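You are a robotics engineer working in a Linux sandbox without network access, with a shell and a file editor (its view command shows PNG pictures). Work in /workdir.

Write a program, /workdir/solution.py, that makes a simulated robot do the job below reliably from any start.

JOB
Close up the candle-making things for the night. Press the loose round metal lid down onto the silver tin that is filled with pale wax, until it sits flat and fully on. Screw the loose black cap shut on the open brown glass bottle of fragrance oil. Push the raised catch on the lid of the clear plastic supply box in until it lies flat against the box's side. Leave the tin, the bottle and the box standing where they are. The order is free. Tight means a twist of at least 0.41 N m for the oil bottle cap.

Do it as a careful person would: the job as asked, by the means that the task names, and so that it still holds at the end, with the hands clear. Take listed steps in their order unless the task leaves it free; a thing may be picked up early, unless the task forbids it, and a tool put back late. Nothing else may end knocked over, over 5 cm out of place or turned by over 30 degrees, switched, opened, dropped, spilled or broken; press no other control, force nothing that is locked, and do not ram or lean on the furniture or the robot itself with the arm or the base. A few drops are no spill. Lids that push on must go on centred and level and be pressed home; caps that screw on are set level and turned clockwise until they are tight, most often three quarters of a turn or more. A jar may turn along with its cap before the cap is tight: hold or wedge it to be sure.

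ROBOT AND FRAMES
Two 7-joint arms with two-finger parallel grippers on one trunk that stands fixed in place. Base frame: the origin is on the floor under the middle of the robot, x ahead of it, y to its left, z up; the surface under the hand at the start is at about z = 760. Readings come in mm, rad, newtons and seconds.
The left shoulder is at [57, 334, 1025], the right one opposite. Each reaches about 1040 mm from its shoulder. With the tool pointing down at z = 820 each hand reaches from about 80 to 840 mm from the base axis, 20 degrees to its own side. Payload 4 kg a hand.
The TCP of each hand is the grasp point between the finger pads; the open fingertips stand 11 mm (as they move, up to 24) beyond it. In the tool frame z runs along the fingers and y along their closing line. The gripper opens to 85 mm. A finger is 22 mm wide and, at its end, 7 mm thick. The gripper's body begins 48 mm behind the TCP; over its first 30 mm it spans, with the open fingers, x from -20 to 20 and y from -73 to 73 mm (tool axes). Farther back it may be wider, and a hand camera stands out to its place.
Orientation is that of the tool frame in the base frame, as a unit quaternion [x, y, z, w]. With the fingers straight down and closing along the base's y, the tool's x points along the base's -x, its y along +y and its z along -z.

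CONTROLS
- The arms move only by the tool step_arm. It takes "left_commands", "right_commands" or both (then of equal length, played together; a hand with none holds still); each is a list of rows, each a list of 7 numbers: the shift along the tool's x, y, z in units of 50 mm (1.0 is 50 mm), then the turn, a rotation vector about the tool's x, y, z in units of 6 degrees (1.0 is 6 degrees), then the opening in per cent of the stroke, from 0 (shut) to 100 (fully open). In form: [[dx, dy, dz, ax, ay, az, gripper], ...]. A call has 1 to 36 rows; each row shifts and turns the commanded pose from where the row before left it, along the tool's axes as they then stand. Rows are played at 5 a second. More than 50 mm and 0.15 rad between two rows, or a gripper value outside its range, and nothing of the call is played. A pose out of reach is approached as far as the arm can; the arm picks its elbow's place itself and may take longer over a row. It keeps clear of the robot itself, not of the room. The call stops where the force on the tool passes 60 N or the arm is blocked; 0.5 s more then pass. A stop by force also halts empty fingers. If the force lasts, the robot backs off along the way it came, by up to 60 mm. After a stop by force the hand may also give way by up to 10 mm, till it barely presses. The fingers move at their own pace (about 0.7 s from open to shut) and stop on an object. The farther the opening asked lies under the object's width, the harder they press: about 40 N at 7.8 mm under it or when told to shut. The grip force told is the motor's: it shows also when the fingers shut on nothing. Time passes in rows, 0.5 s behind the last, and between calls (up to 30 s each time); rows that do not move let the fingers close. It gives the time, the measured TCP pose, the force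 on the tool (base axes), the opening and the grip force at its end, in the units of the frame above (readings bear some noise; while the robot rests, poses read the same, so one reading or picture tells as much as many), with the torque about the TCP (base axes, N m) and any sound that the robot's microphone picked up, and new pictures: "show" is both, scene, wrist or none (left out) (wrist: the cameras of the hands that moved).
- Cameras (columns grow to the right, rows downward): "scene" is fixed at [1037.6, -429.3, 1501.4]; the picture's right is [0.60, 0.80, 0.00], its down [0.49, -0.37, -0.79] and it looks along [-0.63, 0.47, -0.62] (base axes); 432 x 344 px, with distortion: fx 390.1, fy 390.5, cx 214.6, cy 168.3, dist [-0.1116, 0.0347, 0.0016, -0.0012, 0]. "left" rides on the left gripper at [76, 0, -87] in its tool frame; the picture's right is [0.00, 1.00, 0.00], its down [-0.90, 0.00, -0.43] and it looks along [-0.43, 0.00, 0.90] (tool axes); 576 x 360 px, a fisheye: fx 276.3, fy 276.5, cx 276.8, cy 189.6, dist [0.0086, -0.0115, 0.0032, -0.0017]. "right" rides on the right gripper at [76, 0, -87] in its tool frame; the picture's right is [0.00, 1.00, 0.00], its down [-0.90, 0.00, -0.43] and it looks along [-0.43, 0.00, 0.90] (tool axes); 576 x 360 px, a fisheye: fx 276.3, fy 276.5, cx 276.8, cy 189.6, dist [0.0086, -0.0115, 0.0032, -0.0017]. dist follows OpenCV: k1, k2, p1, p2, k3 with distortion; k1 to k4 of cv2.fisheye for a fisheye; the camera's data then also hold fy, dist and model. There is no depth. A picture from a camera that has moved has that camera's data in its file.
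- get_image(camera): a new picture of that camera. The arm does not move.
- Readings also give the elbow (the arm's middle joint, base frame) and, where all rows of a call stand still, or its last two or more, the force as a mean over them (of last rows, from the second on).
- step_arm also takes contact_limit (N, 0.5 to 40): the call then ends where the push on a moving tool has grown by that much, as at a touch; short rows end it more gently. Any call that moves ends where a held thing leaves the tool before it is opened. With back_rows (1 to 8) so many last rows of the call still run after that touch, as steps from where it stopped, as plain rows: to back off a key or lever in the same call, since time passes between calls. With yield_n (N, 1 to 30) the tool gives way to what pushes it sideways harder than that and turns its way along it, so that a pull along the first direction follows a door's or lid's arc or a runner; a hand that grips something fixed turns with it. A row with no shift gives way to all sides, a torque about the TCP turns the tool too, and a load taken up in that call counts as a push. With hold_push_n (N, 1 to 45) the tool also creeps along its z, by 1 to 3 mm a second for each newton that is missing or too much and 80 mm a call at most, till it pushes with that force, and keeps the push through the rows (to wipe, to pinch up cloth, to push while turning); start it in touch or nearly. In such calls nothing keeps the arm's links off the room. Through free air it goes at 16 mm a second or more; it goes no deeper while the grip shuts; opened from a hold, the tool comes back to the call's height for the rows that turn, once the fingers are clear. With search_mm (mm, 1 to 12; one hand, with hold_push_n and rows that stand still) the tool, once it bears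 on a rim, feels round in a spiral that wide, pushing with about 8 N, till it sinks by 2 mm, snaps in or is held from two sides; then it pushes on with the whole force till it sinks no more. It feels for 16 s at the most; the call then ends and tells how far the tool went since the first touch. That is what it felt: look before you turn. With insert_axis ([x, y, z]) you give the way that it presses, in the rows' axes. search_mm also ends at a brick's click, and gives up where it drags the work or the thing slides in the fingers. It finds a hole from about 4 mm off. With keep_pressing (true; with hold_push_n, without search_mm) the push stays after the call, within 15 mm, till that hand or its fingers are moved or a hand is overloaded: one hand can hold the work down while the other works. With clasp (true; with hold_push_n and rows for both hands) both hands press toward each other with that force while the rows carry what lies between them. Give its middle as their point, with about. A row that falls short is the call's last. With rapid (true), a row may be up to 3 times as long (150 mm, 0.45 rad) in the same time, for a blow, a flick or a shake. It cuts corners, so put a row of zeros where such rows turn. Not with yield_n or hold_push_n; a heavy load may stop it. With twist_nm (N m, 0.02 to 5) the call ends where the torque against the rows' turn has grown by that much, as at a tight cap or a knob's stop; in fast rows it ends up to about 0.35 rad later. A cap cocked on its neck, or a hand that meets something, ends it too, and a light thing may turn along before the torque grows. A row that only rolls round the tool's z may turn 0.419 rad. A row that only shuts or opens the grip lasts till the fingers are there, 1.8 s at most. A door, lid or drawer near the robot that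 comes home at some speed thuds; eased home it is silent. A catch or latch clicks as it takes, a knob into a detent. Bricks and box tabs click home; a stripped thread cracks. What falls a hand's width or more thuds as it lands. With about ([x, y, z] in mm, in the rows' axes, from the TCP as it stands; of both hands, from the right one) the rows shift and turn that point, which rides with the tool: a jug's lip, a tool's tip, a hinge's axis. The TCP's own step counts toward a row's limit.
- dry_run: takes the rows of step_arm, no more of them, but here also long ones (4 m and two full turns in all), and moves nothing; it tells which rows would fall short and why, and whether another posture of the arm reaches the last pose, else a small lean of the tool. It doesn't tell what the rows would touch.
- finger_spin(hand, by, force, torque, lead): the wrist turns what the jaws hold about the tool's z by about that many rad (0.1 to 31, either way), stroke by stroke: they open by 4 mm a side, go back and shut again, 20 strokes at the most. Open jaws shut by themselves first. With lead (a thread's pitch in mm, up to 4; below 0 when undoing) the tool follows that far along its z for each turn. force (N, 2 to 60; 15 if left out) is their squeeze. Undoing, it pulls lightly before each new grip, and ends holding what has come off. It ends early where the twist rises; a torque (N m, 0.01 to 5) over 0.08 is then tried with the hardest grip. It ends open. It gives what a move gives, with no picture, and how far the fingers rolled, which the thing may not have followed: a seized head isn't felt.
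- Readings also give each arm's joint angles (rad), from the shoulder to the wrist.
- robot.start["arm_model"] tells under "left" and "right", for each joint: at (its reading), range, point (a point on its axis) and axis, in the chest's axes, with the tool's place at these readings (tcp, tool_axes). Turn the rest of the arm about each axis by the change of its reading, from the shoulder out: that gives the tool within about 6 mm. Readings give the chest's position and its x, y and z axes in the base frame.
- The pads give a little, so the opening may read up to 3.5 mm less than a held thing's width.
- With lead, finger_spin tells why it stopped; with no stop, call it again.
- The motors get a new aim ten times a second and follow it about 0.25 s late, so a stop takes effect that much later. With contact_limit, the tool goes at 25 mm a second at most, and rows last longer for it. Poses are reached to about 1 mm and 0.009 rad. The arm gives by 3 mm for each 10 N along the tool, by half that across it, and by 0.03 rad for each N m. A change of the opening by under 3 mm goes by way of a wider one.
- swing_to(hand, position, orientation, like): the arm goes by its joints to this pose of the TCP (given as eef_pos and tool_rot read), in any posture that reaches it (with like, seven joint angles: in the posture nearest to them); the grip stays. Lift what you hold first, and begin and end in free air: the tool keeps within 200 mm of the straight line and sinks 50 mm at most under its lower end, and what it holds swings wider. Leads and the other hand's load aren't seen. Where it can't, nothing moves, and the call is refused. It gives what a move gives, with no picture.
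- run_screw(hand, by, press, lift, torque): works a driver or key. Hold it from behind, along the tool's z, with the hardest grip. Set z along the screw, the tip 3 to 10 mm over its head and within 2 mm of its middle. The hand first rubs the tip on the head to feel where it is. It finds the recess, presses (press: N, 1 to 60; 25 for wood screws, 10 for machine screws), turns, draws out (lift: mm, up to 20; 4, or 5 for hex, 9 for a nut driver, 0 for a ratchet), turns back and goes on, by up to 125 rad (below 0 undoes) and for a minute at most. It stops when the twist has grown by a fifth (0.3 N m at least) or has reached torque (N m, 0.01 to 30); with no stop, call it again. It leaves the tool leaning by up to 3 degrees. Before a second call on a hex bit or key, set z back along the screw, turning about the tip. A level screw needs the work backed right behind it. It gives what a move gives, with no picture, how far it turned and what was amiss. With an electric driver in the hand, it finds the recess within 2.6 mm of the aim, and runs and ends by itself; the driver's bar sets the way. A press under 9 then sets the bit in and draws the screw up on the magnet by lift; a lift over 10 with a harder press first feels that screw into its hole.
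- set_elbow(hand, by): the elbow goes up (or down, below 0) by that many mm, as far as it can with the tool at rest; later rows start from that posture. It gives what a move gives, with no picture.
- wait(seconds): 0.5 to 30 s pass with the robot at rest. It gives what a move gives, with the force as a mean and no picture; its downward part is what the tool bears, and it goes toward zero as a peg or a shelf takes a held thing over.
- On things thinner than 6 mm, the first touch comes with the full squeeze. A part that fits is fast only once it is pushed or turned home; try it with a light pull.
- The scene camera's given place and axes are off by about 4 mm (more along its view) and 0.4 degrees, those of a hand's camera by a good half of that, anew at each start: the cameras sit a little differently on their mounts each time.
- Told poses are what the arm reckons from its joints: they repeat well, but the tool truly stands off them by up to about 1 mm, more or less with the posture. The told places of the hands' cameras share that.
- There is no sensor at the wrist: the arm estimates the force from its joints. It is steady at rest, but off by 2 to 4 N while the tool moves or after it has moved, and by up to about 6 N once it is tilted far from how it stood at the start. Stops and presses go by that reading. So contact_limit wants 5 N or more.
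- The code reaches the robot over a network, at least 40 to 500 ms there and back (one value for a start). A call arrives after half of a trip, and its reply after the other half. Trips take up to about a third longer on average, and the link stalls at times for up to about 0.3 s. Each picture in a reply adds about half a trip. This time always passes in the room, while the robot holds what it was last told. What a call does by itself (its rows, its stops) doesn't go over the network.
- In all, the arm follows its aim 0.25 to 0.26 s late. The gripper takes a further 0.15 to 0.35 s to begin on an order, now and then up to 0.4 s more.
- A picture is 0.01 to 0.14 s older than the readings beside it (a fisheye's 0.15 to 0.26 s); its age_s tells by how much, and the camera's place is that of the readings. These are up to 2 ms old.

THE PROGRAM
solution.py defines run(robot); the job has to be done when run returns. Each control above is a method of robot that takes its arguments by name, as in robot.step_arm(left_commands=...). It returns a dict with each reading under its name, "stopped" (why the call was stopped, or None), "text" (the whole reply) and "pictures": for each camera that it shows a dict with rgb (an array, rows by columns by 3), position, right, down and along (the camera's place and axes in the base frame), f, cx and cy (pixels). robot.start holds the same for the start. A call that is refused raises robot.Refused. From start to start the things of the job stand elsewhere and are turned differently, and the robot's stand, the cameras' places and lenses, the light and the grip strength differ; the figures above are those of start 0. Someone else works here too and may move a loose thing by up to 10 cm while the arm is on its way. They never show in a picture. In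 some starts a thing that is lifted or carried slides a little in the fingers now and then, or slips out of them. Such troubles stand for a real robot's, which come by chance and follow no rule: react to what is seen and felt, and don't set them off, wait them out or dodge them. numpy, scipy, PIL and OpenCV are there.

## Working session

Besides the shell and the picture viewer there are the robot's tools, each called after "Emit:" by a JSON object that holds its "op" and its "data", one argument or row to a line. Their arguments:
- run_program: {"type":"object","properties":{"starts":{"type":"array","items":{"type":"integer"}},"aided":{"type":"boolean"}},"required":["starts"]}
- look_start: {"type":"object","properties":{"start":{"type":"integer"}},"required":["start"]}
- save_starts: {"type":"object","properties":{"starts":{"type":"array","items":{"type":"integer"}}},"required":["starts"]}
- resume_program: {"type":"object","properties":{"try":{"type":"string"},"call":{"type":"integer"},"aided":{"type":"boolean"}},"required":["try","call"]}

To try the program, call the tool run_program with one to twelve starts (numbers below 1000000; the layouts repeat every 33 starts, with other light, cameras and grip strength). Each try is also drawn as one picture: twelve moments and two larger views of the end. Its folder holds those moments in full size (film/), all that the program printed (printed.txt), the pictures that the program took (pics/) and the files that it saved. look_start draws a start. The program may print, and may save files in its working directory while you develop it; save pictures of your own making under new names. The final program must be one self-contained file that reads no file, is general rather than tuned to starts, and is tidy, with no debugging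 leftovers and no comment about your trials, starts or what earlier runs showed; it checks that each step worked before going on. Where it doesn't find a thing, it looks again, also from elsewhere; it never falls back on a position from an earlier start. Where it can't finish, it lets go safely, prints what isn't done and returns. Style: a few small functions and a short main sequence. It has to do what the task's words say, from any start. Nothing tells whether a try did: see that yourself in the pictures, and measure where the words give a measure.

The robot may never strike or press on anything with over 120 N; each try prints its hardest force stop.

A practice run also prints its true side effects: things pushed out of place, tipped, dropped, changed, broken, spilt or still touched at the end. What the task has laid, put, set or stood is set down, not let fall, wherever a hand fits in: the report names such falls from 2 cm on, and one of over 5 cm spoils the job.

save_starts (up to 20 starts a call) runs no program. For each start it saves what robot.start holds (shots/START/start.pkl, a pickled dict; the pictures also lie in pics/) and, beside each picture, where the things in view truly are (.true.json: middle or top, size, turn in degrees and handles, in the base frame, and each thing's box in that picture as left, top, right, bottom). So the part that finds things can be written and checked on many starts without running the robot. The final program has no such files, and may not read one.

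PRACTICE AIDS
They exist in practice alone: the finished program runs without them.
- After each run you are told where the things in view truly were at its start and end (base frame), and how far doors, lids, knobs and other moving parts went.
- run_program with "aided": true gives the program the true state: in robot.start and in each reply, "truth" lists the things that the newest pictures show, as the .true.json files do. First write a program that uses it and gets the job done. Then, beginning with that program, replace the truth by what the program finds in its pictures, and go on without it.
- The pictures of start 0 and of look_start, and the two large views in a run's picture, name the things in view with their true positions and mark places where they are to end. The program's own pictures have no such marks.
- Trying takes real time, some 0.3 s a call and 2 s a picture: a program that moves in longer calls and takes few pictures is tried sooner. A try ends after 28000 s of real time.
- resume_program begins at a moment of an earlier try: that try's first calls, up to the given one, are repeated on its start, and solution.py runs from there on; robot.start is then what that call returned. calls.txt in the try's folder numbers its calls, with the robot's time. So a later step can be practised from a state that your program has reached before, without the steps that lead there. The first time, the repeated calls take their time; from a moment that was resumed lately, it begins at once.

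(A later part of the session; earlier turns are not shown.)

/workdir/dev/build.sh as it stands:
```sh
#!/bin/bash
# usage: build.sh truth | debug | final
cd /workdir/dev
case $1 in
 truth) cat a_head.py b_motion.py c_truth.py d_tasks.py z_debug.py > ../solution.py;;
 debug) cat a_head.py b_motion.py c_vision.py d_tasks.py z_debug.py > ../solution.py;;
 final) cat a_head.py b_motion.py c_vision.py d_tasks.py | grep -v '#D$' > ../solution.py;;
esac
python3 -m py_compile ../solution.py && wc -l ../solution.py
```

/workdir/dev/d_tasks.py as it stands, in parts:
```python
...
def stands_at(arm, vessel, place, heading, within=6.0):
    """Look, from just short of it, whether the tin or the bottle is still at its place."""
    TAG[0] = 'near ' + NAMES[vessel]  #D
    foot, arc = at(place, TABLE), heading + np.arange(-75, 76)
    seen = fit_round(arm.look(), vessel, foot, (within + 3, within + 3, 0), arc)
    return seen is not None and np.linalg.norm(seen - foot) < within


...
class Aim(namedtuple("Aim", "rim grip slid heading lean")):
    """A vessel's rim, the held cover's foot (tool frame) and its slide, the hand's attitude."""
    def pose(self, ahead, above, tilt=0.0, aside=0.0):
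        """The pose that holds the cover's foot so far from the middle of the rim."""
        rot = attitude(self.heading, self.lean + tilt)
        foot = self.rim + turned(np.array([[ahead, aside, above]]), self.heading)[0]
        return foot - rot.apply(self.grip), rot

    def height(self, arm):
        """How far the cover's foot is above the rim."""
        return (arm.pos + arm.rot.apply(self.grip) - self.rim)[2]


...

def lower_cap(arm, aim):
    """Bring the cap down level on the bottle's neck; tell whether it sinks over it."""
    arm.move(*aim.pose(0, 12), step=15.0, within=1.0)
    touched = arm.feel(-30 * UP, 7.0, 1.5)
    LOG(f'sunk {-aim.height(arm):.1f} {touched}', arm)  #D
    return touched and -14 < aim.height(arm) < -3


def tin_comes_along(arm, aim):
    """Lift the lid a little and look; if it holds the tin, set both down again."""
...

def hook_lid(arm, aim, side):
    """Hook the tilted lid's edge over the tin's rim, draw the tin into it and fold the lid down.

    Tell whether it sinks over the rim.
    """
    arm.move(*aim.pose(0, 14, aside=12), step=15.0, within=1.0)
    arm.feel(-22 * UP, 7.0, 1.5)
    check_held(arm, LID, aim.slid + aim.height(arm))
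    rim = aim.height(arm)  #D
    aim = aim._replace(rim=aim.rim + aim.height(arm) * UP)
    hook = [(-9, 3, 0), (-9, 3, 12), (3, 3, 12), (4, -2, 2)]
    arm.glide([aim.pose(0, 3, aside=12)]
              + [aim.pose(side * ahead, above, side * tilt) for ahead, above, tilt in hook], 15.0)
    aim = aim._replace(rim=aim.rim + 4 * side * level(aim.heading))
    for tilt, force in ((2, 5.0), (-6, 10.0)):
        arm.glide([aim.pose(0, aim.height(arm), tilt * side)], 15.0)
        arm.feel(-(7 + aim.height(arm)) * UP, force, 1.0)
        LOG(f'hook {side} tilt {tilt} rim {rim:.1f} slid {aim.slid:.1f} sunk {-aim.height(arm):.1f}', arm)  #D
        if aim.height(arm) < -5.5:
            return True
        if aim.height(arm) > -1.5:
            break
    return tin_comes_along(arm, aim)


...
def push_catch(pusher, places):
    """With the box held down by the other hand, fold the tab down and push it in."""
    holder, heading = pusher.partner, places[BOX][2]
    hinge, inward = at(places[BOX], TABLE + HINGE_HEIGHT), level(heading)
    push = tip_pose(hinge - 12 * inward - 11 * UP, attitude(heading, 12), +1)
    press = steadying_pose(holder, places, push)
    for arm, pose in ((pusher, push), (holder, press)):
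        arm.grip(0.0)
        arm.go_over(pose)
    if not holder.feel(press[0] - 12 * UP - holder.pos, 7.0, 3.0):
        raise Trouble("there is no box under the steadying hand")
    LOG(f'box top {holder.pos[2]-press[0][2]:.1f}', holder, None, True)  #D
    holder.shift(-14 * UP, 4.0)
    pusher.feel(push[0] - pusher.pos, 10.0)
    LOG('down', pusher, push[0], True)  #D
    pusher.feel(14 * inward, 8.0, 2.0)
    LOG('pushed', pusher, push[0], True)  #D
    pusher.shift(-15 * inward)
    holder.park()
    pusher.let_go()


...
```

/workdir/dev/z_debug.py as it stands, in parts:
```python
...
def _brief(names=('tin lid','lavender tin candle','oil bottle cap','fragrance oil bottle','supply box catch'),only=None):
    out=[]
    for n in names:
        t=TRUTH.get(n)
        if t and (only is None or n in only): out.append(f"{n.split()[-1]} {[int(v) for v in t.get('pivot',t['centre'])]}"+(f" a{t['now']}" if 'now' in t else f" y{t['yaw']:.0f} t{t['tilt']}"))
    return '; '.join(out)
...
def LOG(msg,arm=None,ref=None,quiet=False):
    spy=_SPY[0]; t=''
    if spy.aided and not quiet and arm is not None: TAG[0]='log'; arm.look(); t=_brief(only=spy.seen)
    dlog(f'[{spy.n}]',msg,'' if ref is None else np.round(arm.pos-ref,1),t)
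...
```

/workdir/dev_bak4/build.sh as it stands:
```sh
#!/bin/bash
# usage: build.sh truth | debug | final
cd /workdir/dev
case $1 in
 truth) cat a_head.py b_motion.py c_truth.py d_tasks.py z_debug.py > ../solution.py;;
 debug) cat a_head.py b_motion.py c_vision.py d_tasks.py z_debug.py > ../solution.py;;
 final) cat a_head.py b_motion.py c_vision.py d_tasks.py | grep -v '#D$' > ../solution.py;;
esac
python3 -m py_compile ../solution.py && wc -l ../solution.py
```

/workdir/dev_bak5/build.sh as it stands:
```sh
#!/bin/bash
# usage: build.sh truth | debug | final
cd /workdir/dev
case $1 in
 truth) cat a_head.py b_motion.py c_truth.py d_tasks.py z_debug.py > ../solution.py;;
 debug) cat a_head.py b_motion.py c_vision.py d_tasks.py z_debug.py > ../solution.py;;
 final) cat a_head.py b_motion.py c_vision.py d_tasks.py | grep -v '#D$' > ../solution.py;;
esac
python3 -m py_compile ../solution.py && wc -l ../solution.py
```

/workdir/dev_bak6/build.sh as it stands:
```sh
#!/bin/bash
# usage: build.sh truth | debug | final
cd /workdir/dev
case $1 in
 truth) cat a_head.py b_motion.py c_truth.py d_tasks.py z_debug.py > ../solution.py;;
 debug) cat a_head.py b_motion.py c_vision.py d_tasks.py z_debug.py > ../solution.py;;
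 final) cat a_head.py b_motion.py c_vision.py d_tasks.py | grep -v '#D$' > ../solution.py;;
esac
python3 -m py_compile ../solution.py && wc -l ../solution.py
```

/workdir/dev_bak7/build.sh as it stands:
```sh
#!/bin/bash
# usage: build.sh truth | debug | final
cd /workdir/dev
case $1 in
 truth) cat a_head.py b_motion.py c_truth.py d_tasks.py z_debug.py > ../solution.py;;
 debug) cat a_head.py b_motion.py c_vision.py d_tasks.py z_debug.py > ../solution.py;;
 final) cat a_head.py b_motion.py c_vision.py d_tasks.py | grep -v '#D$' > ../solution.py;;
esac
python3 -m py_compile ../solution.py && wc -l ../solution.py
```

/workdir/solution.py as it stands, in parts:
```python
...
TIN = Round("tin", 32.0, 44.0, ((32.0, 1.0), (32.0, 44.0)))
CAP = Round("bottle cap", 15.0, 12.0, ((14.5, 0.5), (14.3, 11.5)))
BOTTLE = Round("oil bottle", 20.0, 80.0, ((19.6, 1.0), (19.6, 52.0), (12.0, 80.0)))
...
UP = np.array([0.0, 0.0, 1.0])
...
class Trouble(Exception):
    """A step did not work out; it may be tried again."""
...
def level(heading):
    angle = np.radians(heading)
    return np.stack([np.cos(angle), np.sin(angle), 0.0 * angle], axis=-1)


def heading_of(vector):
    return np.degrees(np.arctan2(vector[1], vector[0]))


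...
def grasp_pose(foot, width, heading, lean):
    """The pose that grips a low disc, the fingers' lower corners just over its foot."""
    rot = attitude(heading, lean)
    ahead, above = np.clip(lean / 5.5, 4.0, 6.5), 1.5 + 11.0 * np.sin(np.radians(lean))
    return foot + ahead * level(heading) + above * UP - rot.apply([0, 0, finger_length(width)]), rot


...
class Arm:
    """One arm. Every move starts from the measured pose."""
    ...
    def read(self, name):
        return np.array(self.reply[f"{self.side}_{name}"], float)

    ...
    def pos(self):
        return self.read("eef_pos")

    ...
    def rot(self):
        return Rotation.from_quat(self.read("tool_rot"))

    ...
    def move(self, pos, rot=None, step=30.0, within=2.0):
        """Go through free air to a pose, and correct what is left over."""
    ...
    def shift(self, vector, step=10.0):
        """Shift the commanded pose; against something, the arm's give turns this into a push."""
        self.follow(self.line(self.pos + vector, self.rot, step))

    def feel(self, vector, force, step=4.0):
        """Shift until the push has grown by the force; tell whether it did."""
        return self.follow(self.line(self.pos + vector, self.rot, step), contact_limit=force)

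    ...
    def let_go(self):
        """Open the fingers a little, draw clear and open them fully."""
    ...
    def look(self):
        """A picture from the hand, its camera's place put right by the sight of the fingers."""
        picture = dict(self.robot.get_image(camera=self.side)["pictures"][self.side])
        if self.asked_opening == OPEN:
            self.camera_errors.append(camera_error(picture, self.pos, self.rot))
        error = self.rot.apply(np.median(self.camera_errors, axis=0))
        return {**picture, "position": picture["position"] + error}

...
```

```bash
cd /workdir; cat dev/c_vision.py dev/z_debug.py
```

```text
# ---------------------------------------------------------------- outlines in a picture

def pixels(picture, points):
    """The columns and rows at which a fisheye picture shows a table of points."""
    axes = np.array([picture["right"], picture["down"], picture["along"]])
    x, y, z = np.moveaxis((points - picture["position"]) @ axes.T, -1, 0)
    off_axis = np.hypot(x, y) + 1e-9
    angle = np.arctan2(off_axis, z)
    scale = angle * np.polyval([*picture["dist"][::-1], 1.0], angle ** 2) / off_axis
    return np.float32([picture["cx"] + picture["f"] * scale * x,
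                       picture["cy"] + picture["fy"] * scale * y])


def brightness(picture, points):
    grey = np.log(picture["rgb"].mean(axis=-1, dtype=np.float32) + 10)
    columns, rows = pixels(picture, points)
    return cv2.remap(grey, columns, rows, cv2.INTER_CUBIC, borderMode=cv2.BORDER_REPLICATE)


def usual_brightness(picture):
    grey = np.log(picture["rgb"].mean(axis=-1) + 10)
    return np.median(grey[grey > 4.3])


def square(half, step):
    """A level table of points around the origin."""
    return np.moveaxis(np.mgrid[-half:half:step, -half:half:step, 0:1][..., 0], 0, -1)


def straight_edges(edges):
    """Points along edges (start, end, normal) and their mirror images in y, and their normals."""
    points, normals = [], []
    for start, end, normal in edges:
        along = np.linspace(start, end, 1 + int(np.linalg.norm(np.subtract(end, start))))
        for mirror in ([1, 1, 1], [1, -1, 1]):
            points.append(along * mirror)
            normals.append(np.tile(np.multiply(normal, mirror), (len(along), 1)))
    return np.vstack(points), np.vstack(normals)


def turned(vectors, headings):
    """The vectors turned about the vertical, once for each heading."""
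    forward, left = level(headings)[..., None, :], level(headings + 90.0)[..., None, :]
    return vectors[:, :1] * forward + vectors[:, 1:2] * left + vectors[:, 2:] * UP


def silhouette(picture, thing, foot, headings):
    """Points, from its foot, on a round thing's outline in a picture, and their outward normals."""
    normals, (radii, heights) = level(headings), np.array(thing.rings).T
    offset = foot - picture["position"]
    widest = ((radii + (normals @ offset)[:, None]) / (-offset[2] - heights)).argmax(axis=1)
    return radii[widest, None] * normals + heights[widest, None] * UP, normals


def step_fit(picture, points, normals, contrast=0.5):
    """From -1 to 1, how clearly the picture grows paler along the normals."""
    step = brightness(picture, points + 0.8 * normals) - brightness(picture, points - 0.8 * normals)
    return np.tanh(step / contrast).mean(axis=-1)


def metal_fit(picture, points, normals):
    """How clearly smooth metal, paler or darker, meets the woven cloth along an outline."""
    inner, outer = (brightness(picture, points + gap * normals) for gap in (-0.8, 0.8))
    inner_grain, outer_grain = (np.minimum(np.abs(side[:, 2:] - side[:, :-2]), 0.15)
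                                for side in (inner, outer))
    step = np.minimum(np.abs(ndimage.uniform_filter1d(outer - inner, 15)), 0.25)
    return 4 * (outer_grain - inner_grain).mean(axis=-1) + 2 * step.mean(axis=-1)


def search(score, guess, span):
    """The three numbers, within a span of the guess, that score best, and their score."""
    for step in (1.0, 0.35, 0.12):
        axes = [step * np.arange(-round(half / step), round(half / step) + 1) for half in span]
        tries = guess + np.stack(np.meshgrid(*axes), axis=-1).reshape(-1, 3)
        scores = score(tries)
        guess, span = tries[scores.argmax()], np.minimum(span, step)
    return guess, scores.max()


def camera_error(picture, pos, rot):
    """How far a hand's camera sits off its told place, by the pads of the open fingers."""
    points, normals = (rot.apply(part) for part in straight_edges(PAD_EDGES))

    def score(errors):
        return step_fit(picture, pos + points - rot.apply(errors)[:, None], normals)

    return search(score, np.zeros(3), (6, 6, 7))[0]


def fit_round(picture, thing, foot, span, headings=np.arange(360.0)):
    """Where, within a span of the guess, a round thing's foot is; None if it is not there."""
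    points, normals = silhouette(picture, thing, foot, headings)

    def score(feet):
        if thing in (CAP, BOTTLE):
            return step_fit(picture, feet[:, None] + points, normals)
        nearer = feet[:, 2] - foot[2]    # rings of glare inside the outline look like a farther one
        return metal_fit(picture, feet[:, None] + points, normals) + 0.012 * nearer

    found, fit = search(score, foot, span)
    SEEN(thing, foot, found, fit, span, len(headings))  #D
    luck = (360 / len(headings)) ** 0.37    # a part of an outline fits more easily by chance
    return found if fit > luck * LEAST_FIT[thing] else None


def leaning_side(picture, place):
    """The heading from the tin to a lid that leans on it and hides the cloth's weave; else None."""
    normals, radii = level(np.arange(360.0)), np.arange(39, 46)[:, None, None]
    rings = brightness(picture, at(place, TABLE + TIN.height) + radii * normals)
    grain = np.minimum(np.abs(rings - np.roll(rings, 2, axis=1)), 0.15).mean(axis=0)
    grain = ndimage.uniform_filter1d(grain, 50, mode="wrap")
    smooth = np.maximum(0, 0.8 - grain / np.median(grain))
    dlog('   leaning', smooth.max().round(2), heading_of(smooth @ normals).round())  #D
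    return heading_of(smooth @ normals) if smooth.max() > 0.3 else None


def shows_wax(picture, place):
    """Whether the top of the tin is mottled like wax, and not smooth like its lid."""
    top = brightness(picture, at(place, TABLE + TIN.height) + square(24, 1.0))
    mottle = ndimage.gaussian_filter(top, 1.5) - ndimage.gaussian_filter(top, 3.0)
    dlog('   mottle', mottle[15:-15, 15:-15].std().round(4))  #D
    return mottle[15:-15, 15:-15].std() > 0.01


def fit_box(picture, place):
    """The exact place of the box, from close above its catch."""
    points, normals = straight_edges(BOX_EDGES)

    def score(places):
        hinges = places * [1, 1, 0] + (TABLE + HINGE_HEIGHT) * UP
        return step_fit(picture, hinges[:, None] + turned(points, places[:, 2]),
                        turned(normals, places[:, 2]), contrast=0.12)

    found, fit = search(score, place, (10, 16, 5))
    SEEN(BOX, place, found, fit)  #D
    if fit < LEAST_FIT[BOX]:
        raise Trouble("the box is not where it seemed to be")
    return found


def catch_stands_out(picture, place):
    """Whether the pale tab shows in front of the hinge, against the cloth on either side of it."""
    patch = np.mgrid[-11:-7:0.5, -4:4:0.5, 0:1].reshape(3, -1).T
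    patches = np.array([turned(patch + [0, y, 0], place[2]) for y in (-26, -11, 11, 26)])
    shades = brightness(picture, at(place, TABLE + HINGE_HEIGHT) + patches).mean(axis=1)
    dlog('   tab', round(shades[1:3].mean() - shades[::3].mean(), 2))  #D
    return shades[1:3].mean() - shades[::3].mean() > 0.2


def held_foot(picture, cover, expected, heading):
    """Where the foot of the cover between the fingers is: it may have slid down in them."""
    arcs = heading + np.r_[-70:71, 110:251]
    foot = fit_round(picture, cover, expected - 3 * UP, (6, 5, 8), arcs)
    if foot is None:
        raise Trouble(f"the {cover.name} does not sit in the fingers as it should")
    if cover == CAP and foot[2] > expected[2] - 3:    # it looks too small to tell a lesser slide
        sight = foot - picture["position"]
        foot += sight * (expected[2] - foot[2]) / sight[2]
    return foot


def cap_on_edge(picture, place):
    """The cap's place, facing along its axis, if from above it shows as a dark bar; else None."""
    points = at(place, TABLE + CAP.radius) + square(28, 0.5)
    dark = brightness(picture, points) < usual_brightness(picture) - 0.7
    bar = points[ndimage.binary_opening(dark, iterations=3)][:, :2]
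    if len(bar) < 500:
        return None
    spreads, axes = np.linalg.eigh(np.cov(bar.T))
    width, length = np.sqrt(12 * spreads)
    dlog('   bar', round(width, 1), round(length, 1), bar.mean(axis=0).round(), np.degrees(np.arctan2(axes[1, 0], axes[0, 0])).round())  #D
    if not 1.4 * width < length < 2.6 * CAP.radius:
        return None
    return at(bar.mean(axis=0), heading_of(axes[:, 0]))


def bottle_ahead(picture, place, heading):
    """Whether the dark cap and neck show at their place, seen from the side."""
    columns = [np.linspace((-8, y, 62), (-8, y, 82), 20) for y in (-7, 7)]
    points = at(place, TABLE) + np.array([turned(column, heading) for column in columns])
    shades = np.percentile(brightness(picture, points), 75, axis=1) - usual_brightness(picture)
    dlog('   ahead', shades.round(2))  #D
    return shades.max() < -0.4


# ---------------------------------------------------------------- finding things on the table

def plan_view(picture, height):
    """The picture as a map of the level at that height: 0 for the cloth, and its slopes."""
    view = brightness(picture, MAP + (TABLE + height) * UP)
    slopes = [ndimage.gaussian_filter(view, 0.8, order=order) for order in ((1, 0), (0, 1))]
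    slope = slopes[0] + 1j * slopes[1]
    return view - usual_brightness(picture), slope / np.hypot(np.abs(slope), 0.03)


def mean_over(field, points, weights=1.0):
    """For each cell of a map, the weighted mean of the field at these offsets from it."""
    cells = np.round(points[:, :2] / CELL).astype(int)
    half = np.abs(cells).max()
    kernel = np.zeros((2 * half + 1, 2 * half + 1), np.complex64)
    np.add.at(kernel, tuple((half - cells).T), weights)
    return signal.fftconvolve(field, kernel, "same").real / len(points)


def circles(radii):
    return np.vstack([radius * level(np.arange(0.0, 360.0, 3.0)) for radius in radii])


def roundness(slope, radii):
    """A map of how well the edges, light or dark, run round circles of these radii."""
    points = circles(radii)
    return mean_over(slope ** 2, points, np.exp(-2j * np.arctan2(points[:, 1], points[:, 0])))


def dark_spots(picture, height, radius):
    dark = np.clip((-plan_view(picture, height)[0] - 0.4) / 0.5, 0, 1)
    return (mean_over(dark, circles(radius * np.arange(0.3, 0.85, 0.1)))
            - mean_over(dark, circles(radius * np.arange(1.3, 1.75, 0.1))))


def evidence(picture, thing):
    """Maps of how much each spot looks like the thing; for the box, one for each heading."""
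    if thing == CAP:
        return [dark_spots(picture, CAP.height - 3, CAP.radius)]
    if thing == BOTTLE:
        return [dark_spots(picture, BOTTLE.height - 20, BOTTLE.radius)]
    if thing == LID:
        return [roundness(plan_view(picture, LID.height)[1], (31.0, 34.0))]
    if thing == TIN:
        view, slope = plan_view(picture, TIN.height)
        paleness = np.clip(mean_over(view, circles(range(6, 22, 3))), -0.6, 0.2)
        return [roundness(slope, (31.5,)) * (1 + 1.5 * paleness)]
    slope = plan_view(picture, HINGE_HEIGHT)[1]
    points, normals = (turned(part, BOX_HEADINGS) for part in straight_edges(BOX_EDGES))
    return [mean_over(slope, p, n[:, 0] - 1j * n[:, 1]) for p, n in zip(points, normals)]


def in_view(picture, height):
    """A map of what lies well inside the picture and is not behind the fingers."""
    columns, rows = pixels(picture, MAP + (TABLE + height) * UP)
    aside, down = np.abs(columns - picture["cx"]), rows - picture["cy"]
    return (rows > 10) & (np.hypot(aside, down) < 260) & (down < np.where(aside < 75, 130, 25))


def consensus(pictures, thing):
    """The evidence of all the pictures that show each spot; few pictures count for less."""
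    seen = np.array([[in_view(picture, thing.height)] for picture in pictures])
    maps = ndimage.maximum_filter([evidence(picture, thing) for picture in pictures], (1, 1, 3, 3))
    return (maps * seen).sum(axis=0) / np.maximum(seen.sum(axis=0), 2.5)


def locate(pictures):
    """The places of the things that can be made out, each outside of those found before it."""
    places = {}
    for thing, least in LEAST_EVIDENCE.items():
        gaps = obstacles(places).query(MAP + (TABLE + 6) * UP, distance_upper_bound=11)[0]
        scores = consensus(pictures, thing) * (gaps > 10) * IN_REACH
        turn, row, column = np.unravel_index(scores.argmax(), scores.shape)
        FOUND(thing, MAP[row, column], scores)  #D
        if scores.max() > least:
            places[thing] = at(MAP[row, column], BOX_HEADINGS[turn] if thing == BOX else 0.0)
    return places


def survey(first, *wanted):
    """Look over the table with both hands, and from further places if something is missing."""
    pictures = []
    for spots in LOOKOUTS:
        for arm in (first, first.partner):
            for spot in spots:
                arm.move(*arm.lookout(*spot), step=45.0, within=5.0)
                TAG[0] = 'survey'  #D
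                pictures.append(arm.look())
        places = locate(pictures)
        if {TIN, BOTTLE, BOX, *wanted} <= set(places):
            break
    return places


import pickle as _pk
TRUTH={}; TAG=['']; _PICS=[]; _CALLS=[]; _SPY=[None]
_LOG=[]; _print=print
def dlog(*a): _LOG.append(' '.join(str(x) for x in a))
def print(*a): dlog('!!',*a); _print(*a)
def _brief(names=('tin lid','lavender tin candle','oil bottle cap','fragrance oil bottle','supply box catch'),only=None):
    out=[]
    for n in names:
        t=TRUTH.get(n)
        if t and (only is None or n in only): out.append(f"{n.split()[-1]} {[int(v) for v in t.get('pivot',t['centre'])]}"+(f" a{t['now']}" if 'now' in t else f" y{t['yaw']:.0f} t{t['tilt']}"))
    return '; '.join(out)
class Spy:
    def __init__(s,r): s.r=r; s.start=r.start; s.Refused=r.Refused; s.last=r.start; s.aided='truth' in r.start; s.note(r.start); s.n=0
    def note(s,r):
        s.seen=[t['name'] for t in r.get('truth') or []]
        for t in r.get('truth') or []: TRUTH[t['name']]=t
        for l in r['text'].split('\n'):
            if not l.startswith(('stops so far','taken','time:','left_','right_','chest','left joints','right joints','truth','pictures')) and 'changed by as much' not in l and l.strip(): dlog(f"   >> [{getattr(s,'n',0)}]",l[:220])
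    def __getattr__(s,k):
        def f(**kw):
            r=getattr(s.r,k)(**kw); s.n+=1; s.note(r); _CALLS.append((s.n,k,kw,{a:b for a,b in r.items() if a not in ('pictures','truth','text')}))
            if k=='get_image':
                c=kw['camera']; p=dict(r['pictures'][c]); p.update(cam=c,tag=TAG[0],truth=dict(TRUTH),seen=s.seen,n=s.n)
                if c!='scene': p.update(tcp=s.last[c+'_eef_pos'],rot=s.last[c+'_tool_rot'],opening=s.last[c+'_opening'])
                p['rgb']=cv2.imencode('.png',p['rgb'])[1]; _PICS.append(p); TAG[0]=''
            elif k!='dry_run': s.last=r
            return r
        return f
def LOG(msg,arm=None,ref=None,quiet=False):
    spy=_SPY[0]; t=''
    if spy.aided and not quiet and arm is not None: TAG[0]='log'; arm.look(); t=_brief(only=spy.seen)
    dlog(f'[{spy.n}]',msg,'' if ref is None else np.round(arm.pos-ref,1),t)
NAMES={LID:'tin lid',TIN:'lavender tin candle',CAP:'oil bottle cap',BOTTLE:'fragrance oil bottle',BOX:'supply box catch'}
def _true(thing):
    t=TRUTH.get(NAMES[thing])
    if t is None: return np.full(3,np.nan)
    if thing==BOX: return np.array([*t['pivot'][:2],np.degrees(np.arctan2(t['axis'][1],t['axis'][0]))-90])
    return np.array(t['centre'])-thing.height/2*UP
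def SEEN(thing,guess,found,fit,span=None,n=0):
    dlog(f'   [{_SPY[0].n}] fit',thing.name,n,f'{fit:.2f}','moved',(found-guess).round(1),'err',(found-_true(thing)).round(1))
def FOUND(thing,xy,scores):
    m=scores.max(0); far=m[np.linalg.norm(MAP-xy,axis=-1)>40].max()
    t=f"{thing.name.split()[-1]} {m.max():.2f}/{far:.2f} e{np.linalg.norm((xy-_true(thing))[:2]):.0f}" if TRUTH else f"{thing.name.split()[-1]} {m.max():.2f}/{far:.2f} {xy[:2].round()}"
    if thing==TIN: dlog('survey')
    _LOG[-1]+=' | '+t
_run=run
def run(robot):
    _SPY[0]=Spy(robot)
    try: _run(_SPY[0])
    finally:
        if _SPY[0].aided:
            for c in ('scene',): TAG[0]='end'; _SPY[0].get_image(camera=c)
            dlog('END',_brief(),'t',_SPY[0].last['time'])
        open('log.txt','w').write('\n'.join(_LOG)+'\n')
        _pk.dump(_CALLS,open('calls.pkl','wb'))
        _pk.dump(_PICS,open('pics.pkl','wb'))
```

```bash
cd /workdir; sed -n 110,175p runs/066_start212/calls.txt | cut -c1-220; cat runs/066_start212/printed.txt
```

```text
110 183.8 s get_image
111 186.2 s step_arm
112 186.3 s get_image
113 188.8 s step_arm
114 189.0 s get_image
115 190.7 s step_arm
116 190.9 s get_image
117 193.5 s step_arm
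118 193.6 s get_image
119 199.9 s step_arm
120 200.1 s get_image
121 201.2 s step_arm
122 201.4 s get_image
123 203.2 s step_arm
124 204.2 s step_arm
125 205.2 s step_arm
126 209.7 s step_arm
127 210.7 s step_arm
128 211.7 s step_arm
129 213.3 s step_arm
130 215.2 s step_arm
131 216.8 s step_arm
132 216.9 s get_image
133 218.4 s step_arm
134 219.5 s step_arm
135 219.6 s get_image
136 220.9 s step_arm
137 225.8 s step_arm
138 227.0 s step_arm
139 228.0 s step_arm
140 229.4 s step_arm
141 229.5 s get_image
142 231.3 s step_arm
143 233.8 s step_arm
144 235.2 s step_arm
145 236.5 s step_arm
146 238.1 s step_arm
147 239.5 s step_arm
148 242.0 s step_arm
149 243.1 s swing_to
150 245.6 s step_arm
151 245.7 s get_image
152 247.7 s step_arm
153 247.8 s get_image
154 250.2 s step_arm
155 250.3 s get_image
156 252.9 s step_arm
157 253.1 s get_image
158 255.0 s step_arm
159 255.1 s get_image
160 257.6 s step_arm
161 257.8 s get_image
162 263.1 s step_arm
163 264.1 s step_arm
164 264.2 s get_image
165 267.1 s step_arm
166 268.1 s step_arm
167 269.3 s step_arm
168 271.1 s step_arm
169 275.9 s step_arm
170 279.4 s step_arm
171 280.8 s step_arm
172 284.6 s step_arm
173 286.9 s step_arm
174 287.9 s step_arm
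175 289.1 s step_arm
Done with pressing the lid on the tin: all round it stands 0.1 to 0.2 mm over its seat
Trouble with screwing the cap on the bottle: the oil bottle is not where it seemed to be
Done with pushing in the box's catch: it lies flat
Done with screwing the cap on the bottle: it resists with 0.66 N m
```

```bash
cd /workdir; bash dev/build.sh debug; cat >> solution.py <<'EOF'

def _run(robot):
    for side in ('left','right'):
        a=Arm(robot,side); _print(side,a.pos.round(1),a.read('opening'),a.read('grasp_force'),a.read('ft_force'))
    arm=min([Arm(robot,s) for s in ('left','right')],key=lambda a:a.read('opening'))
    arm.asked_opening=26.0
    z0=arm.pos[2]
    _print(_brief())
    t=arm.feel(-30*UP,7.0,1.5)
    _print(t, arm.reply['stopped'], round(z0-arm.pos[2],1), arm.read('opening'), arm.read('ft_force'))
    _print(arm.reply['text'][:900])
    robot.get_image(camera=arm.side); _print(_brief())
    for k in range(4):
        arm.shift(5*UP,5.0); robot.get_image(camera=arm.side); _print(round(z0-arm.pos[2],1), arm.read('opening'), arm.read('ft_force'), _brief())
EOF
```

```text
1281 ../solution.py
```

Emit:
{"op": "resume_program", "data": {
  "try": "066_start212",
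  "call": 136,
  "aided": true
}}

```text
start 212: the program ran to its end; ended at 231 s after 11 calls; force stops 0; side effects: scent bottle/cap is still touched; picture: runs/067_start212/film.png
truly, at the start (base frame, mm): lavender tin candle middle [582.0, 300.0, 782.0], turned -151.0 degrees; fragrance oil bottle middle [795.0, 12.0, 800.0], turned -55.0 degrees; supply box catch middle [648.0, -220.0, 813.0], turned to 80.0 degrees (shut 0.0, open 80.0); tin lid middle [630.0, 200.0, 766.0], turned -90.0 degrees; oil bottle cap middle [630.0, 30.0, 766.0], turned -90.0 degrees; long tealight wick middle [688.0, -148.0, 810.0], turned -90.0 degrees; dye bottle middle [687.0, -200.0, 805.0], turned -178.0 degrees; dye bottle cap middle [687.0, -217.0, 805.0], turned -178.0 degrees; supply box lid middle [719.0, -220.0, 829.0], turned to -0.0 degrees (shut 0.0, open 115.0); dye bottle cap middle [684.0, -172.0, 774.0], turned 172.0 degrees; dye bottle middle [688.0, -272.0, 805.0], turned -176.0 degrees; dye bottle middle [677.0, -216.0, 774.0], turned -178.0 degrees; dye bottle middle [687.0, -155.0, 774.0], turned 172.0 degrees; dye bottle cap middle [677.0, -233.0, 774.0], turned -178.0 degrees; dye bottle middle [729.0, -181.0, 805.0], turned 12.0 degrees; dye bottle cap middle [689.0, -289.0, 805.0], turned -176.0 degrees
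truly, at the end (base frame, mm): lavender tin candle middle [644.0, 325.0, 782.0], turned -150.0 degrees; fragrance oil bottle middle [797.0, 12.0, 812.0], turned -56.0 degrees; supply box catch middle [648.0, -220.0, 813.0], turned to 80.0 degrees (shut 0.0, open 80.0); oil bottle cap middle [797.0, 13.0, 852.0], turned -85.0 degrees; tabbed wick middle [836.0, 146.0, 790.0], turned -90.0 degrees; tabbed wick middle [872.0, 171.0, 790.0], turned -90.0 degrees; beeswax lump middle [725.0, -151.0, 774.0], turned -90.0 degrees; long tealight wick middle [688.0, -148.0, 810.0], turned -90.0 degrees; dye bottle middle [729.0, -181.0, 805.0], turned 12.0 degrees; wick centring bar middle [925.0, 140.0, 761.0], turned -85.0 degrees; dye bottle middle [687.0, -155.0, 774.0], turned 172.0 degrees; dye bottle middle [759.0, -199.0, 805.0], turned 0.0 degrees; tabbed wick middle [882.0, 193.0, 790.0], turned -90.0 degrees; tabbed wick middle [845.0, 212.0, 790.0], turned -90.0 degrees; dye bottle cap middle [732.0, -198.0, 805.0], turned 12.0 degrees; dye bottle middle [756.0, -202.0, 774.0], turned 180.0 degrees
truly, parts that move: supply box catch turns from 0 (shut) to 80 (open) degrees: 80 at the start, 80 to 80 on the way, 80 at the end; supply box lid turns from 0 (shut) to 115 (open) degrees: -0 at the start, -0 to -0 on the way, -0 at the end
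left [789.6  15.3 882.7] 29.6 17.8 [ 0.   0.5 -1.5]
right [ 480.4 -319.5 1030. ] 85.2 0.0 [0.7 0.6 0.2]
candle [644, 325, 782] y-150 t0; cap [796, 12, 862] y-85 t0; bottle [795, 12, 800] y-55 t0; catch [656, -220, 812] a80.0
False None 22.5 29.6 [-1.1 -0.4  5.9]
time: 225.8
left_eef_pos: [791.3, 15.0, 860.2]
left_tool_rot: [0.954, -0.195, 0.224, 0.048]
left_ft_force: [-1.1, -0.4, 5.9]
left_torque: [0.22, -0.06, 0.02]
left_opening: 29.6
left_grasp_force: 18.1
left_joint angles: [0.213, 1.1, -0.565, 0.855, 0.656, 0.852, -0.311]
left_elbow: [426.0, 257.0, 1219.0]
right_eef_pos: [480.2, -319.4, 1030.1]
right_tool_rot: [0.961, -0.001, 0.276, 0.0]
right_ft_force: [0.1, -0.5, 0.1]
right_torque: [0.23, 0.23, 0.2]
right_opening: 85.2
right_grasp_force: 0.0
right_joint angles: [-0.656, -0.033, -0.661, 2.105, -0.031, 0.506, 0.012]
right_elbow: [41.1, -324.1, 1444.8]
left joints allow a turn about the tool's z of: [3.491, -3.316]
chest position: [-0.3, -0.1, 1024.8]
chest axes: [[1.0, 0.0, 0.0002], [0.0, 1.0, 0.0], [-0.0002, 0.0, 1.0]]
candle [644, 325, 782] y-150 t0; cap [798, 12, 840] y-85 t0; bottle [797, 12, 800] y-56 t0; catch [656, -220, 812] a80.0
22.4 29.6 [ 1.3 -1.2  1. ] candle [644, 325, 782] y-150 t0; cap [797, 12, 840] y-85 t0; bottle [797, 12, 800] y-56 t0; catch [656, -220, 812] a80.0
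20.0 29.6 [-0.3 -0.7 -2.5] candle [644, 325, 782] y-150 t0; cap [796, 12, 842] y-85 t0; bottle [796, 12, 802] y-56 t0; catch [656, -220, 812] a80.0
15.1 29.6 [-1.   0.3 -2.8] candle [644, 325, 782] y-150 t0; cap [797, 12, 847] y-85 t0; bottle [797, 12, 807] y-56 t0; catch [656, -220, 812] a80.0
9.9 29.6 [ 0.3  0.3 -2.8] candle [644, 325, 782] y-150 t0; cap [797, 13, 852] y-85 t0; bottle [797, 12, 813] y-56 t0; catch [656, -220, 812] a80.0
```

```bash
cd /workdir; cp -r dev dev_bak8; python3 - <<'EOF'
p='dev/d_tasks.py'; s=open(p).read()
old=s[s.index('def lower_cap(arm, aim):'):s.index('def hook_lid(arm, aim, side):')]
new='''def comes_along(arm, vessel, aim):
    """Lift the cover a little and look; if it holds its vessel, set both down again."""
    for ahead in (0, -25):
        arm.move(*aim.pose(ahead, 16), step=5.0)
    if stands_at(arm, vessel, aim.rim + 3 * level(aim.heading), aim.heading, 11.0):
        return False
    arm.move(*aim.pose(0, 16), step=5.0)
    arm.feel(-40 * UP, 10.0, 2.0)
    LOG(f'{vessel.name} came along? {aim.height(arm):.1f}', arm)  #D
    return aim.height(arm) > -20


def lower_cap(arm, aim):
    """Bring the cap down level on the bottle's neck; tell whether it sinks over it."""
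    arm.move(*aim.pose(0, 12), step=15.0, within=1.0)
    arm.feel(-30 * UP, 7.0, 1.5)
    LOG(f'sunk {-aim.height(arm):.1f} {arm.reply["stopped"]}', arm)  #D
    return -13 < aim.height(arm) < -3 or comes_along(arm, BOTTLE, aim)


'''
s=s.replace(old,new).replace('return tin_comes_along(arm, aim)','return comes_along(arm, TIN, aim)')
old='''    if not holder.feel(press[0] - 12 * UP - holder.pos, 7.0, 3.0):
        raise Trouble("there is no box under the steadying hand")
'''
new='''    holder.feel(press[0] - 14 * UP - holder.pos, 7.0, 3.0)
    if holder.pos[2] < press[0][2] - 10:
        raise Trouble("there is no box under the steadying hand")
'''
assert old in s
s=s.replace(old,new)
open(p,'w').write(s)
EOF
grep -h "box top" runs/*/log.txt | awk '{print $4}' | sort -n | awk '{a[NR]=$1} END{print NR,a[1],a[2],a[int(NR/2)],a[NR-1],a[NR]}'
bash dev/build.sh debug; cat >> solution.py <<'EOF'

def _run(robot):
    arms=[Arm(robot,'left'),Arm(robot,'right')]
    for a,b in zip(arms,arms[::-1]): a.partner=b
    arm=arms[0]; arm.asked_opening=26.0; arm.load=CAP; arm.camera_errors=[np.zeros(3)]
    z=arm.rot.apply(UP); heading=heading_of(z); lean=np.degrees(np.arccos(-z[2]))
    foot=arm.pos-grasp_pose(np.zeros(3),30,heading,lean)[0]
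    aim=Aim(foot-12*UP,arm.rot.inv().apply(foot-arm.pos),0,heading,lean)
    _print(aim)
    _print('not on:',comes_along(arm,BOTTLE,aim))
    _print('lower:',lower_cap(arm,aim),aim.height(arm))
    _print('on:',comes_along(arm,BOTTLE,aim),aim.height(arm))
    arm.let_go(); arm.look()
    _print('\n'.join(_LOG)); _print(_brief())
EOF
```

```text
62 -0.9 -0.9 0.3 2.5 2.9
1283 ../solution.py
```

Emit:
{"op": "resume_program", "data": {
  "try": "066_start212",
  "call": 136,
  "aided": true
}}

```text
start 212: the program ran to its end; ended at 247 s after 17 calls; force stops 0; side effects: none; picture: runs/068_start212/film.png
truly, at the start (base frame, mm): lavender tin candle middle [582.0, 300.0, 782.0], turned -151.0 degrees; fragrance oil bottle middle [795.0, 12.0, 800.0], turned -55.0 degrees; supply box catch middle [648.0, -220.0, 813.0], turned to 80.0 degrees (shut 0.0, open 80.0); tin lid middle [630.0, 200.0, 766.0], turned -90.0 degrees; oil bottle cap middle [630.0, 30.0, 766.0], turned -90.0 degrees; long tealight wick middle [688.0, -148.0, 810.0], turned -90.0 degrees; dye bottle middle [687.0, -200.0, 805.0], turned -178.0 degrees; dye bottle cap middle [687.0, -217.0, 805.0], turned -178.0 degrees; supply box lid middle [719.0, -220.0, 829.0], turned to -0.0 degrees (shut 0.0, open 115.0); dye bottle cap middle [684.0, -172.0, 774.0], turned 172.0 degrees; dye bottle middle [688.0, -272.0, 805.0], turned -176.0 degrees; dye bottle middle [677.0, -216.0, 774.0], turned -178.0 degrees; dye bottle middle [687.0, -155.0, 774.0], turned 172.0 degrees; dye bottle cap middle [677.0, -233.0, 774.0], turned -178.0 degrees; dye bottle middle [729.0, -181.0, 805.0], turned 12.0 degrees; dye bottle cap middle [689.0, -289.0, 805.0], turned -176.0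 degrees
truly, at the end (base frame, mm): lavender tin candle middle [644.0, 325.0, 782.0], turned -150.0 degrees; fragrance oil bottle middle [796.0, 12.0, 800.0], turned -55.0 degrees; supply box catch middle [648.0, -220.0, 813.0], turned to 80.0 degrees (shut 0.0, open 80.0); oil bottle cap middle [796.0, 12.0, 840.0], turned -85.0 degrees; tabbed wick middle [836.0, 146.0, 790.0], turned -90.0 degrees; tabbed wick middle [872.0, 171.0, 790.0], turned -90.0 degrees; beeswax lump middle [725.0, -151.0, 774.0], turned -90.0 degrees; long tealight wick middle [688.0, -148.0, 810.0], turned -90.0 degrees; dye bottle middle [729.0, -181.0, 805.0], turned 12.0 degrees; dye bottle middle [687.0, -155.0, 774.0], turned 172.0 degrees; wick centring bar middle [925.0, 140.0, 761.0], turned -85.0 degrees; dye bottle middle [759.0, -199.0, 805.0], turned 0.0 degrees; tabbed wick middle [882.0, 193.0, 790.0], turned -90.0 degrees; dye bottle cap middle [732.0, -198.0, 805.0], turned 12.0 degrees; tabbed wick middle [845.0, 212.0, 790.0], turned -90.0 degrees; dye bottle middle [756.0, -202.0, 774.0], turned 180.0 degrees
truly, parts that move: supply box catch turns from 0 (shut) to 80 (open) degrees: 80 at the start, 80 to 80 on the way, 80 at the end; supply box lid turns from 0 (shut) to 115 (open) degrees: -0 at the start, -0 to -0 on the way, -0 at the end
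Aim(rim=array([794.6477672 ,  13.1039621 , 843.52803374]), grip=array([-7.12302205, -0.03626434, 26.79327394]), slid=0, heading=np.float64(-23.511513874491687), lean=np.float64(26.340528291327225))
not on: False
lower: True -10.372148425331034
on: True -10.228260162561241
   [3] fit oil bottle 151 0.95 moved [-2.4 -1.   0. ] err [ 0.  -1.1  0. ]
[6] sunk 10.4 stopped in row 21 (left hand): the force on the tool changed by as much as was asked; the commanded pose now lies on the row's line, as far along as the tool got  candle [644, 325, 782] y-150 t0; cap [797, 12, 840] y-85 t0; bottle [797, 12, 800] y-55 t0; catch [656, -220, 812] a80.0
   [9] fit oil bottle 151 0.15 moved [-14.6  14.2   0. ] err [ 10.8   3.1 -27. ]
[12] oil bottle came along? -10.2  candle [644, 325, 782] y-150 t0; cap [798, 11, 840] y-85 t1; bottle [797, 11, 800] y-55 t1; catch [656, -220, 812] a80.0
candle [644, 325, 782] y-150 t0; cap [796, 12, 840] y-85 t0; bottle [796, 12, 800] y-55 t0; catch [656, -220, 812] a80.0
```

```bash
cd /workdir; bash dev/build.sh final; cp solution.py dev/final_v3.py; diff dev/final_v2.py solution.py; awk 'length>100' solution.py | wc -l
```

```text
1180 ../solution.py
763,771c763,764
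< def lower_cap(arm, aim):
<     """Bring the cap down level on the bottle's neck; tell whether it sinks over it."""
<     arm.move(*aim.pose(0, 12), step=15.0, within=1.0)
<     touched = arm.feel(-30 * UP, 7.0, 1.5)
<     return touched and -14 < aim.height(arm) < -3
< 
< 
< def tin_comes_along(arm, aim):
<     """Lift the lid a little and look; if it holds the tin, set both down again."""
---
> def comes_along(arm, vessel, aim):
>     """Lift the cover a little and look; if it holds its vessel, set both down again."""
774c767
<     if stands_at(arm, TIN, aim.rim + 3 * level(aim.heading), aim.heading, 11.0):
---
>     if stands_at(arm, vessel, aim.rim + 3 * level(aim.heading), aim.heading, 11.0):
777c770,778
<     return arm.feel(-30 * UP, 10.0, 2.0)
---
>     arm.feel(-40 * UP, 10.0, 2.0)
>     return aim.height(arm) > -20
> 
> 
> def lower_cap(arm, aim):
>     """Bring the cap down level on the bottle's neck; tell whether it sinks over it."""
>     arm.move(*aim.pose(0, 12), step=15.0, within=1.0)
>     arm.feel(-30 * UP, 7.0, 1.5)
>     return -13 < aim.height(arm) < -3 or comes_along(arm, BOTTLE, aim)
800c801
<     return tin_comes_along(arm, aim)
---
>     return comes_along(arm, TIN, aim)
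1126c1127,1128
<     if not holder.feel(press[0] - 12 * UP - holder.pos, 7.0, 3.0):
---
>     holder.feel(press[0] - 14 * UP - holder.pos, 7.0, 3.0)
>     if holder.pos[2] < press[0][2] - 10:
0
```

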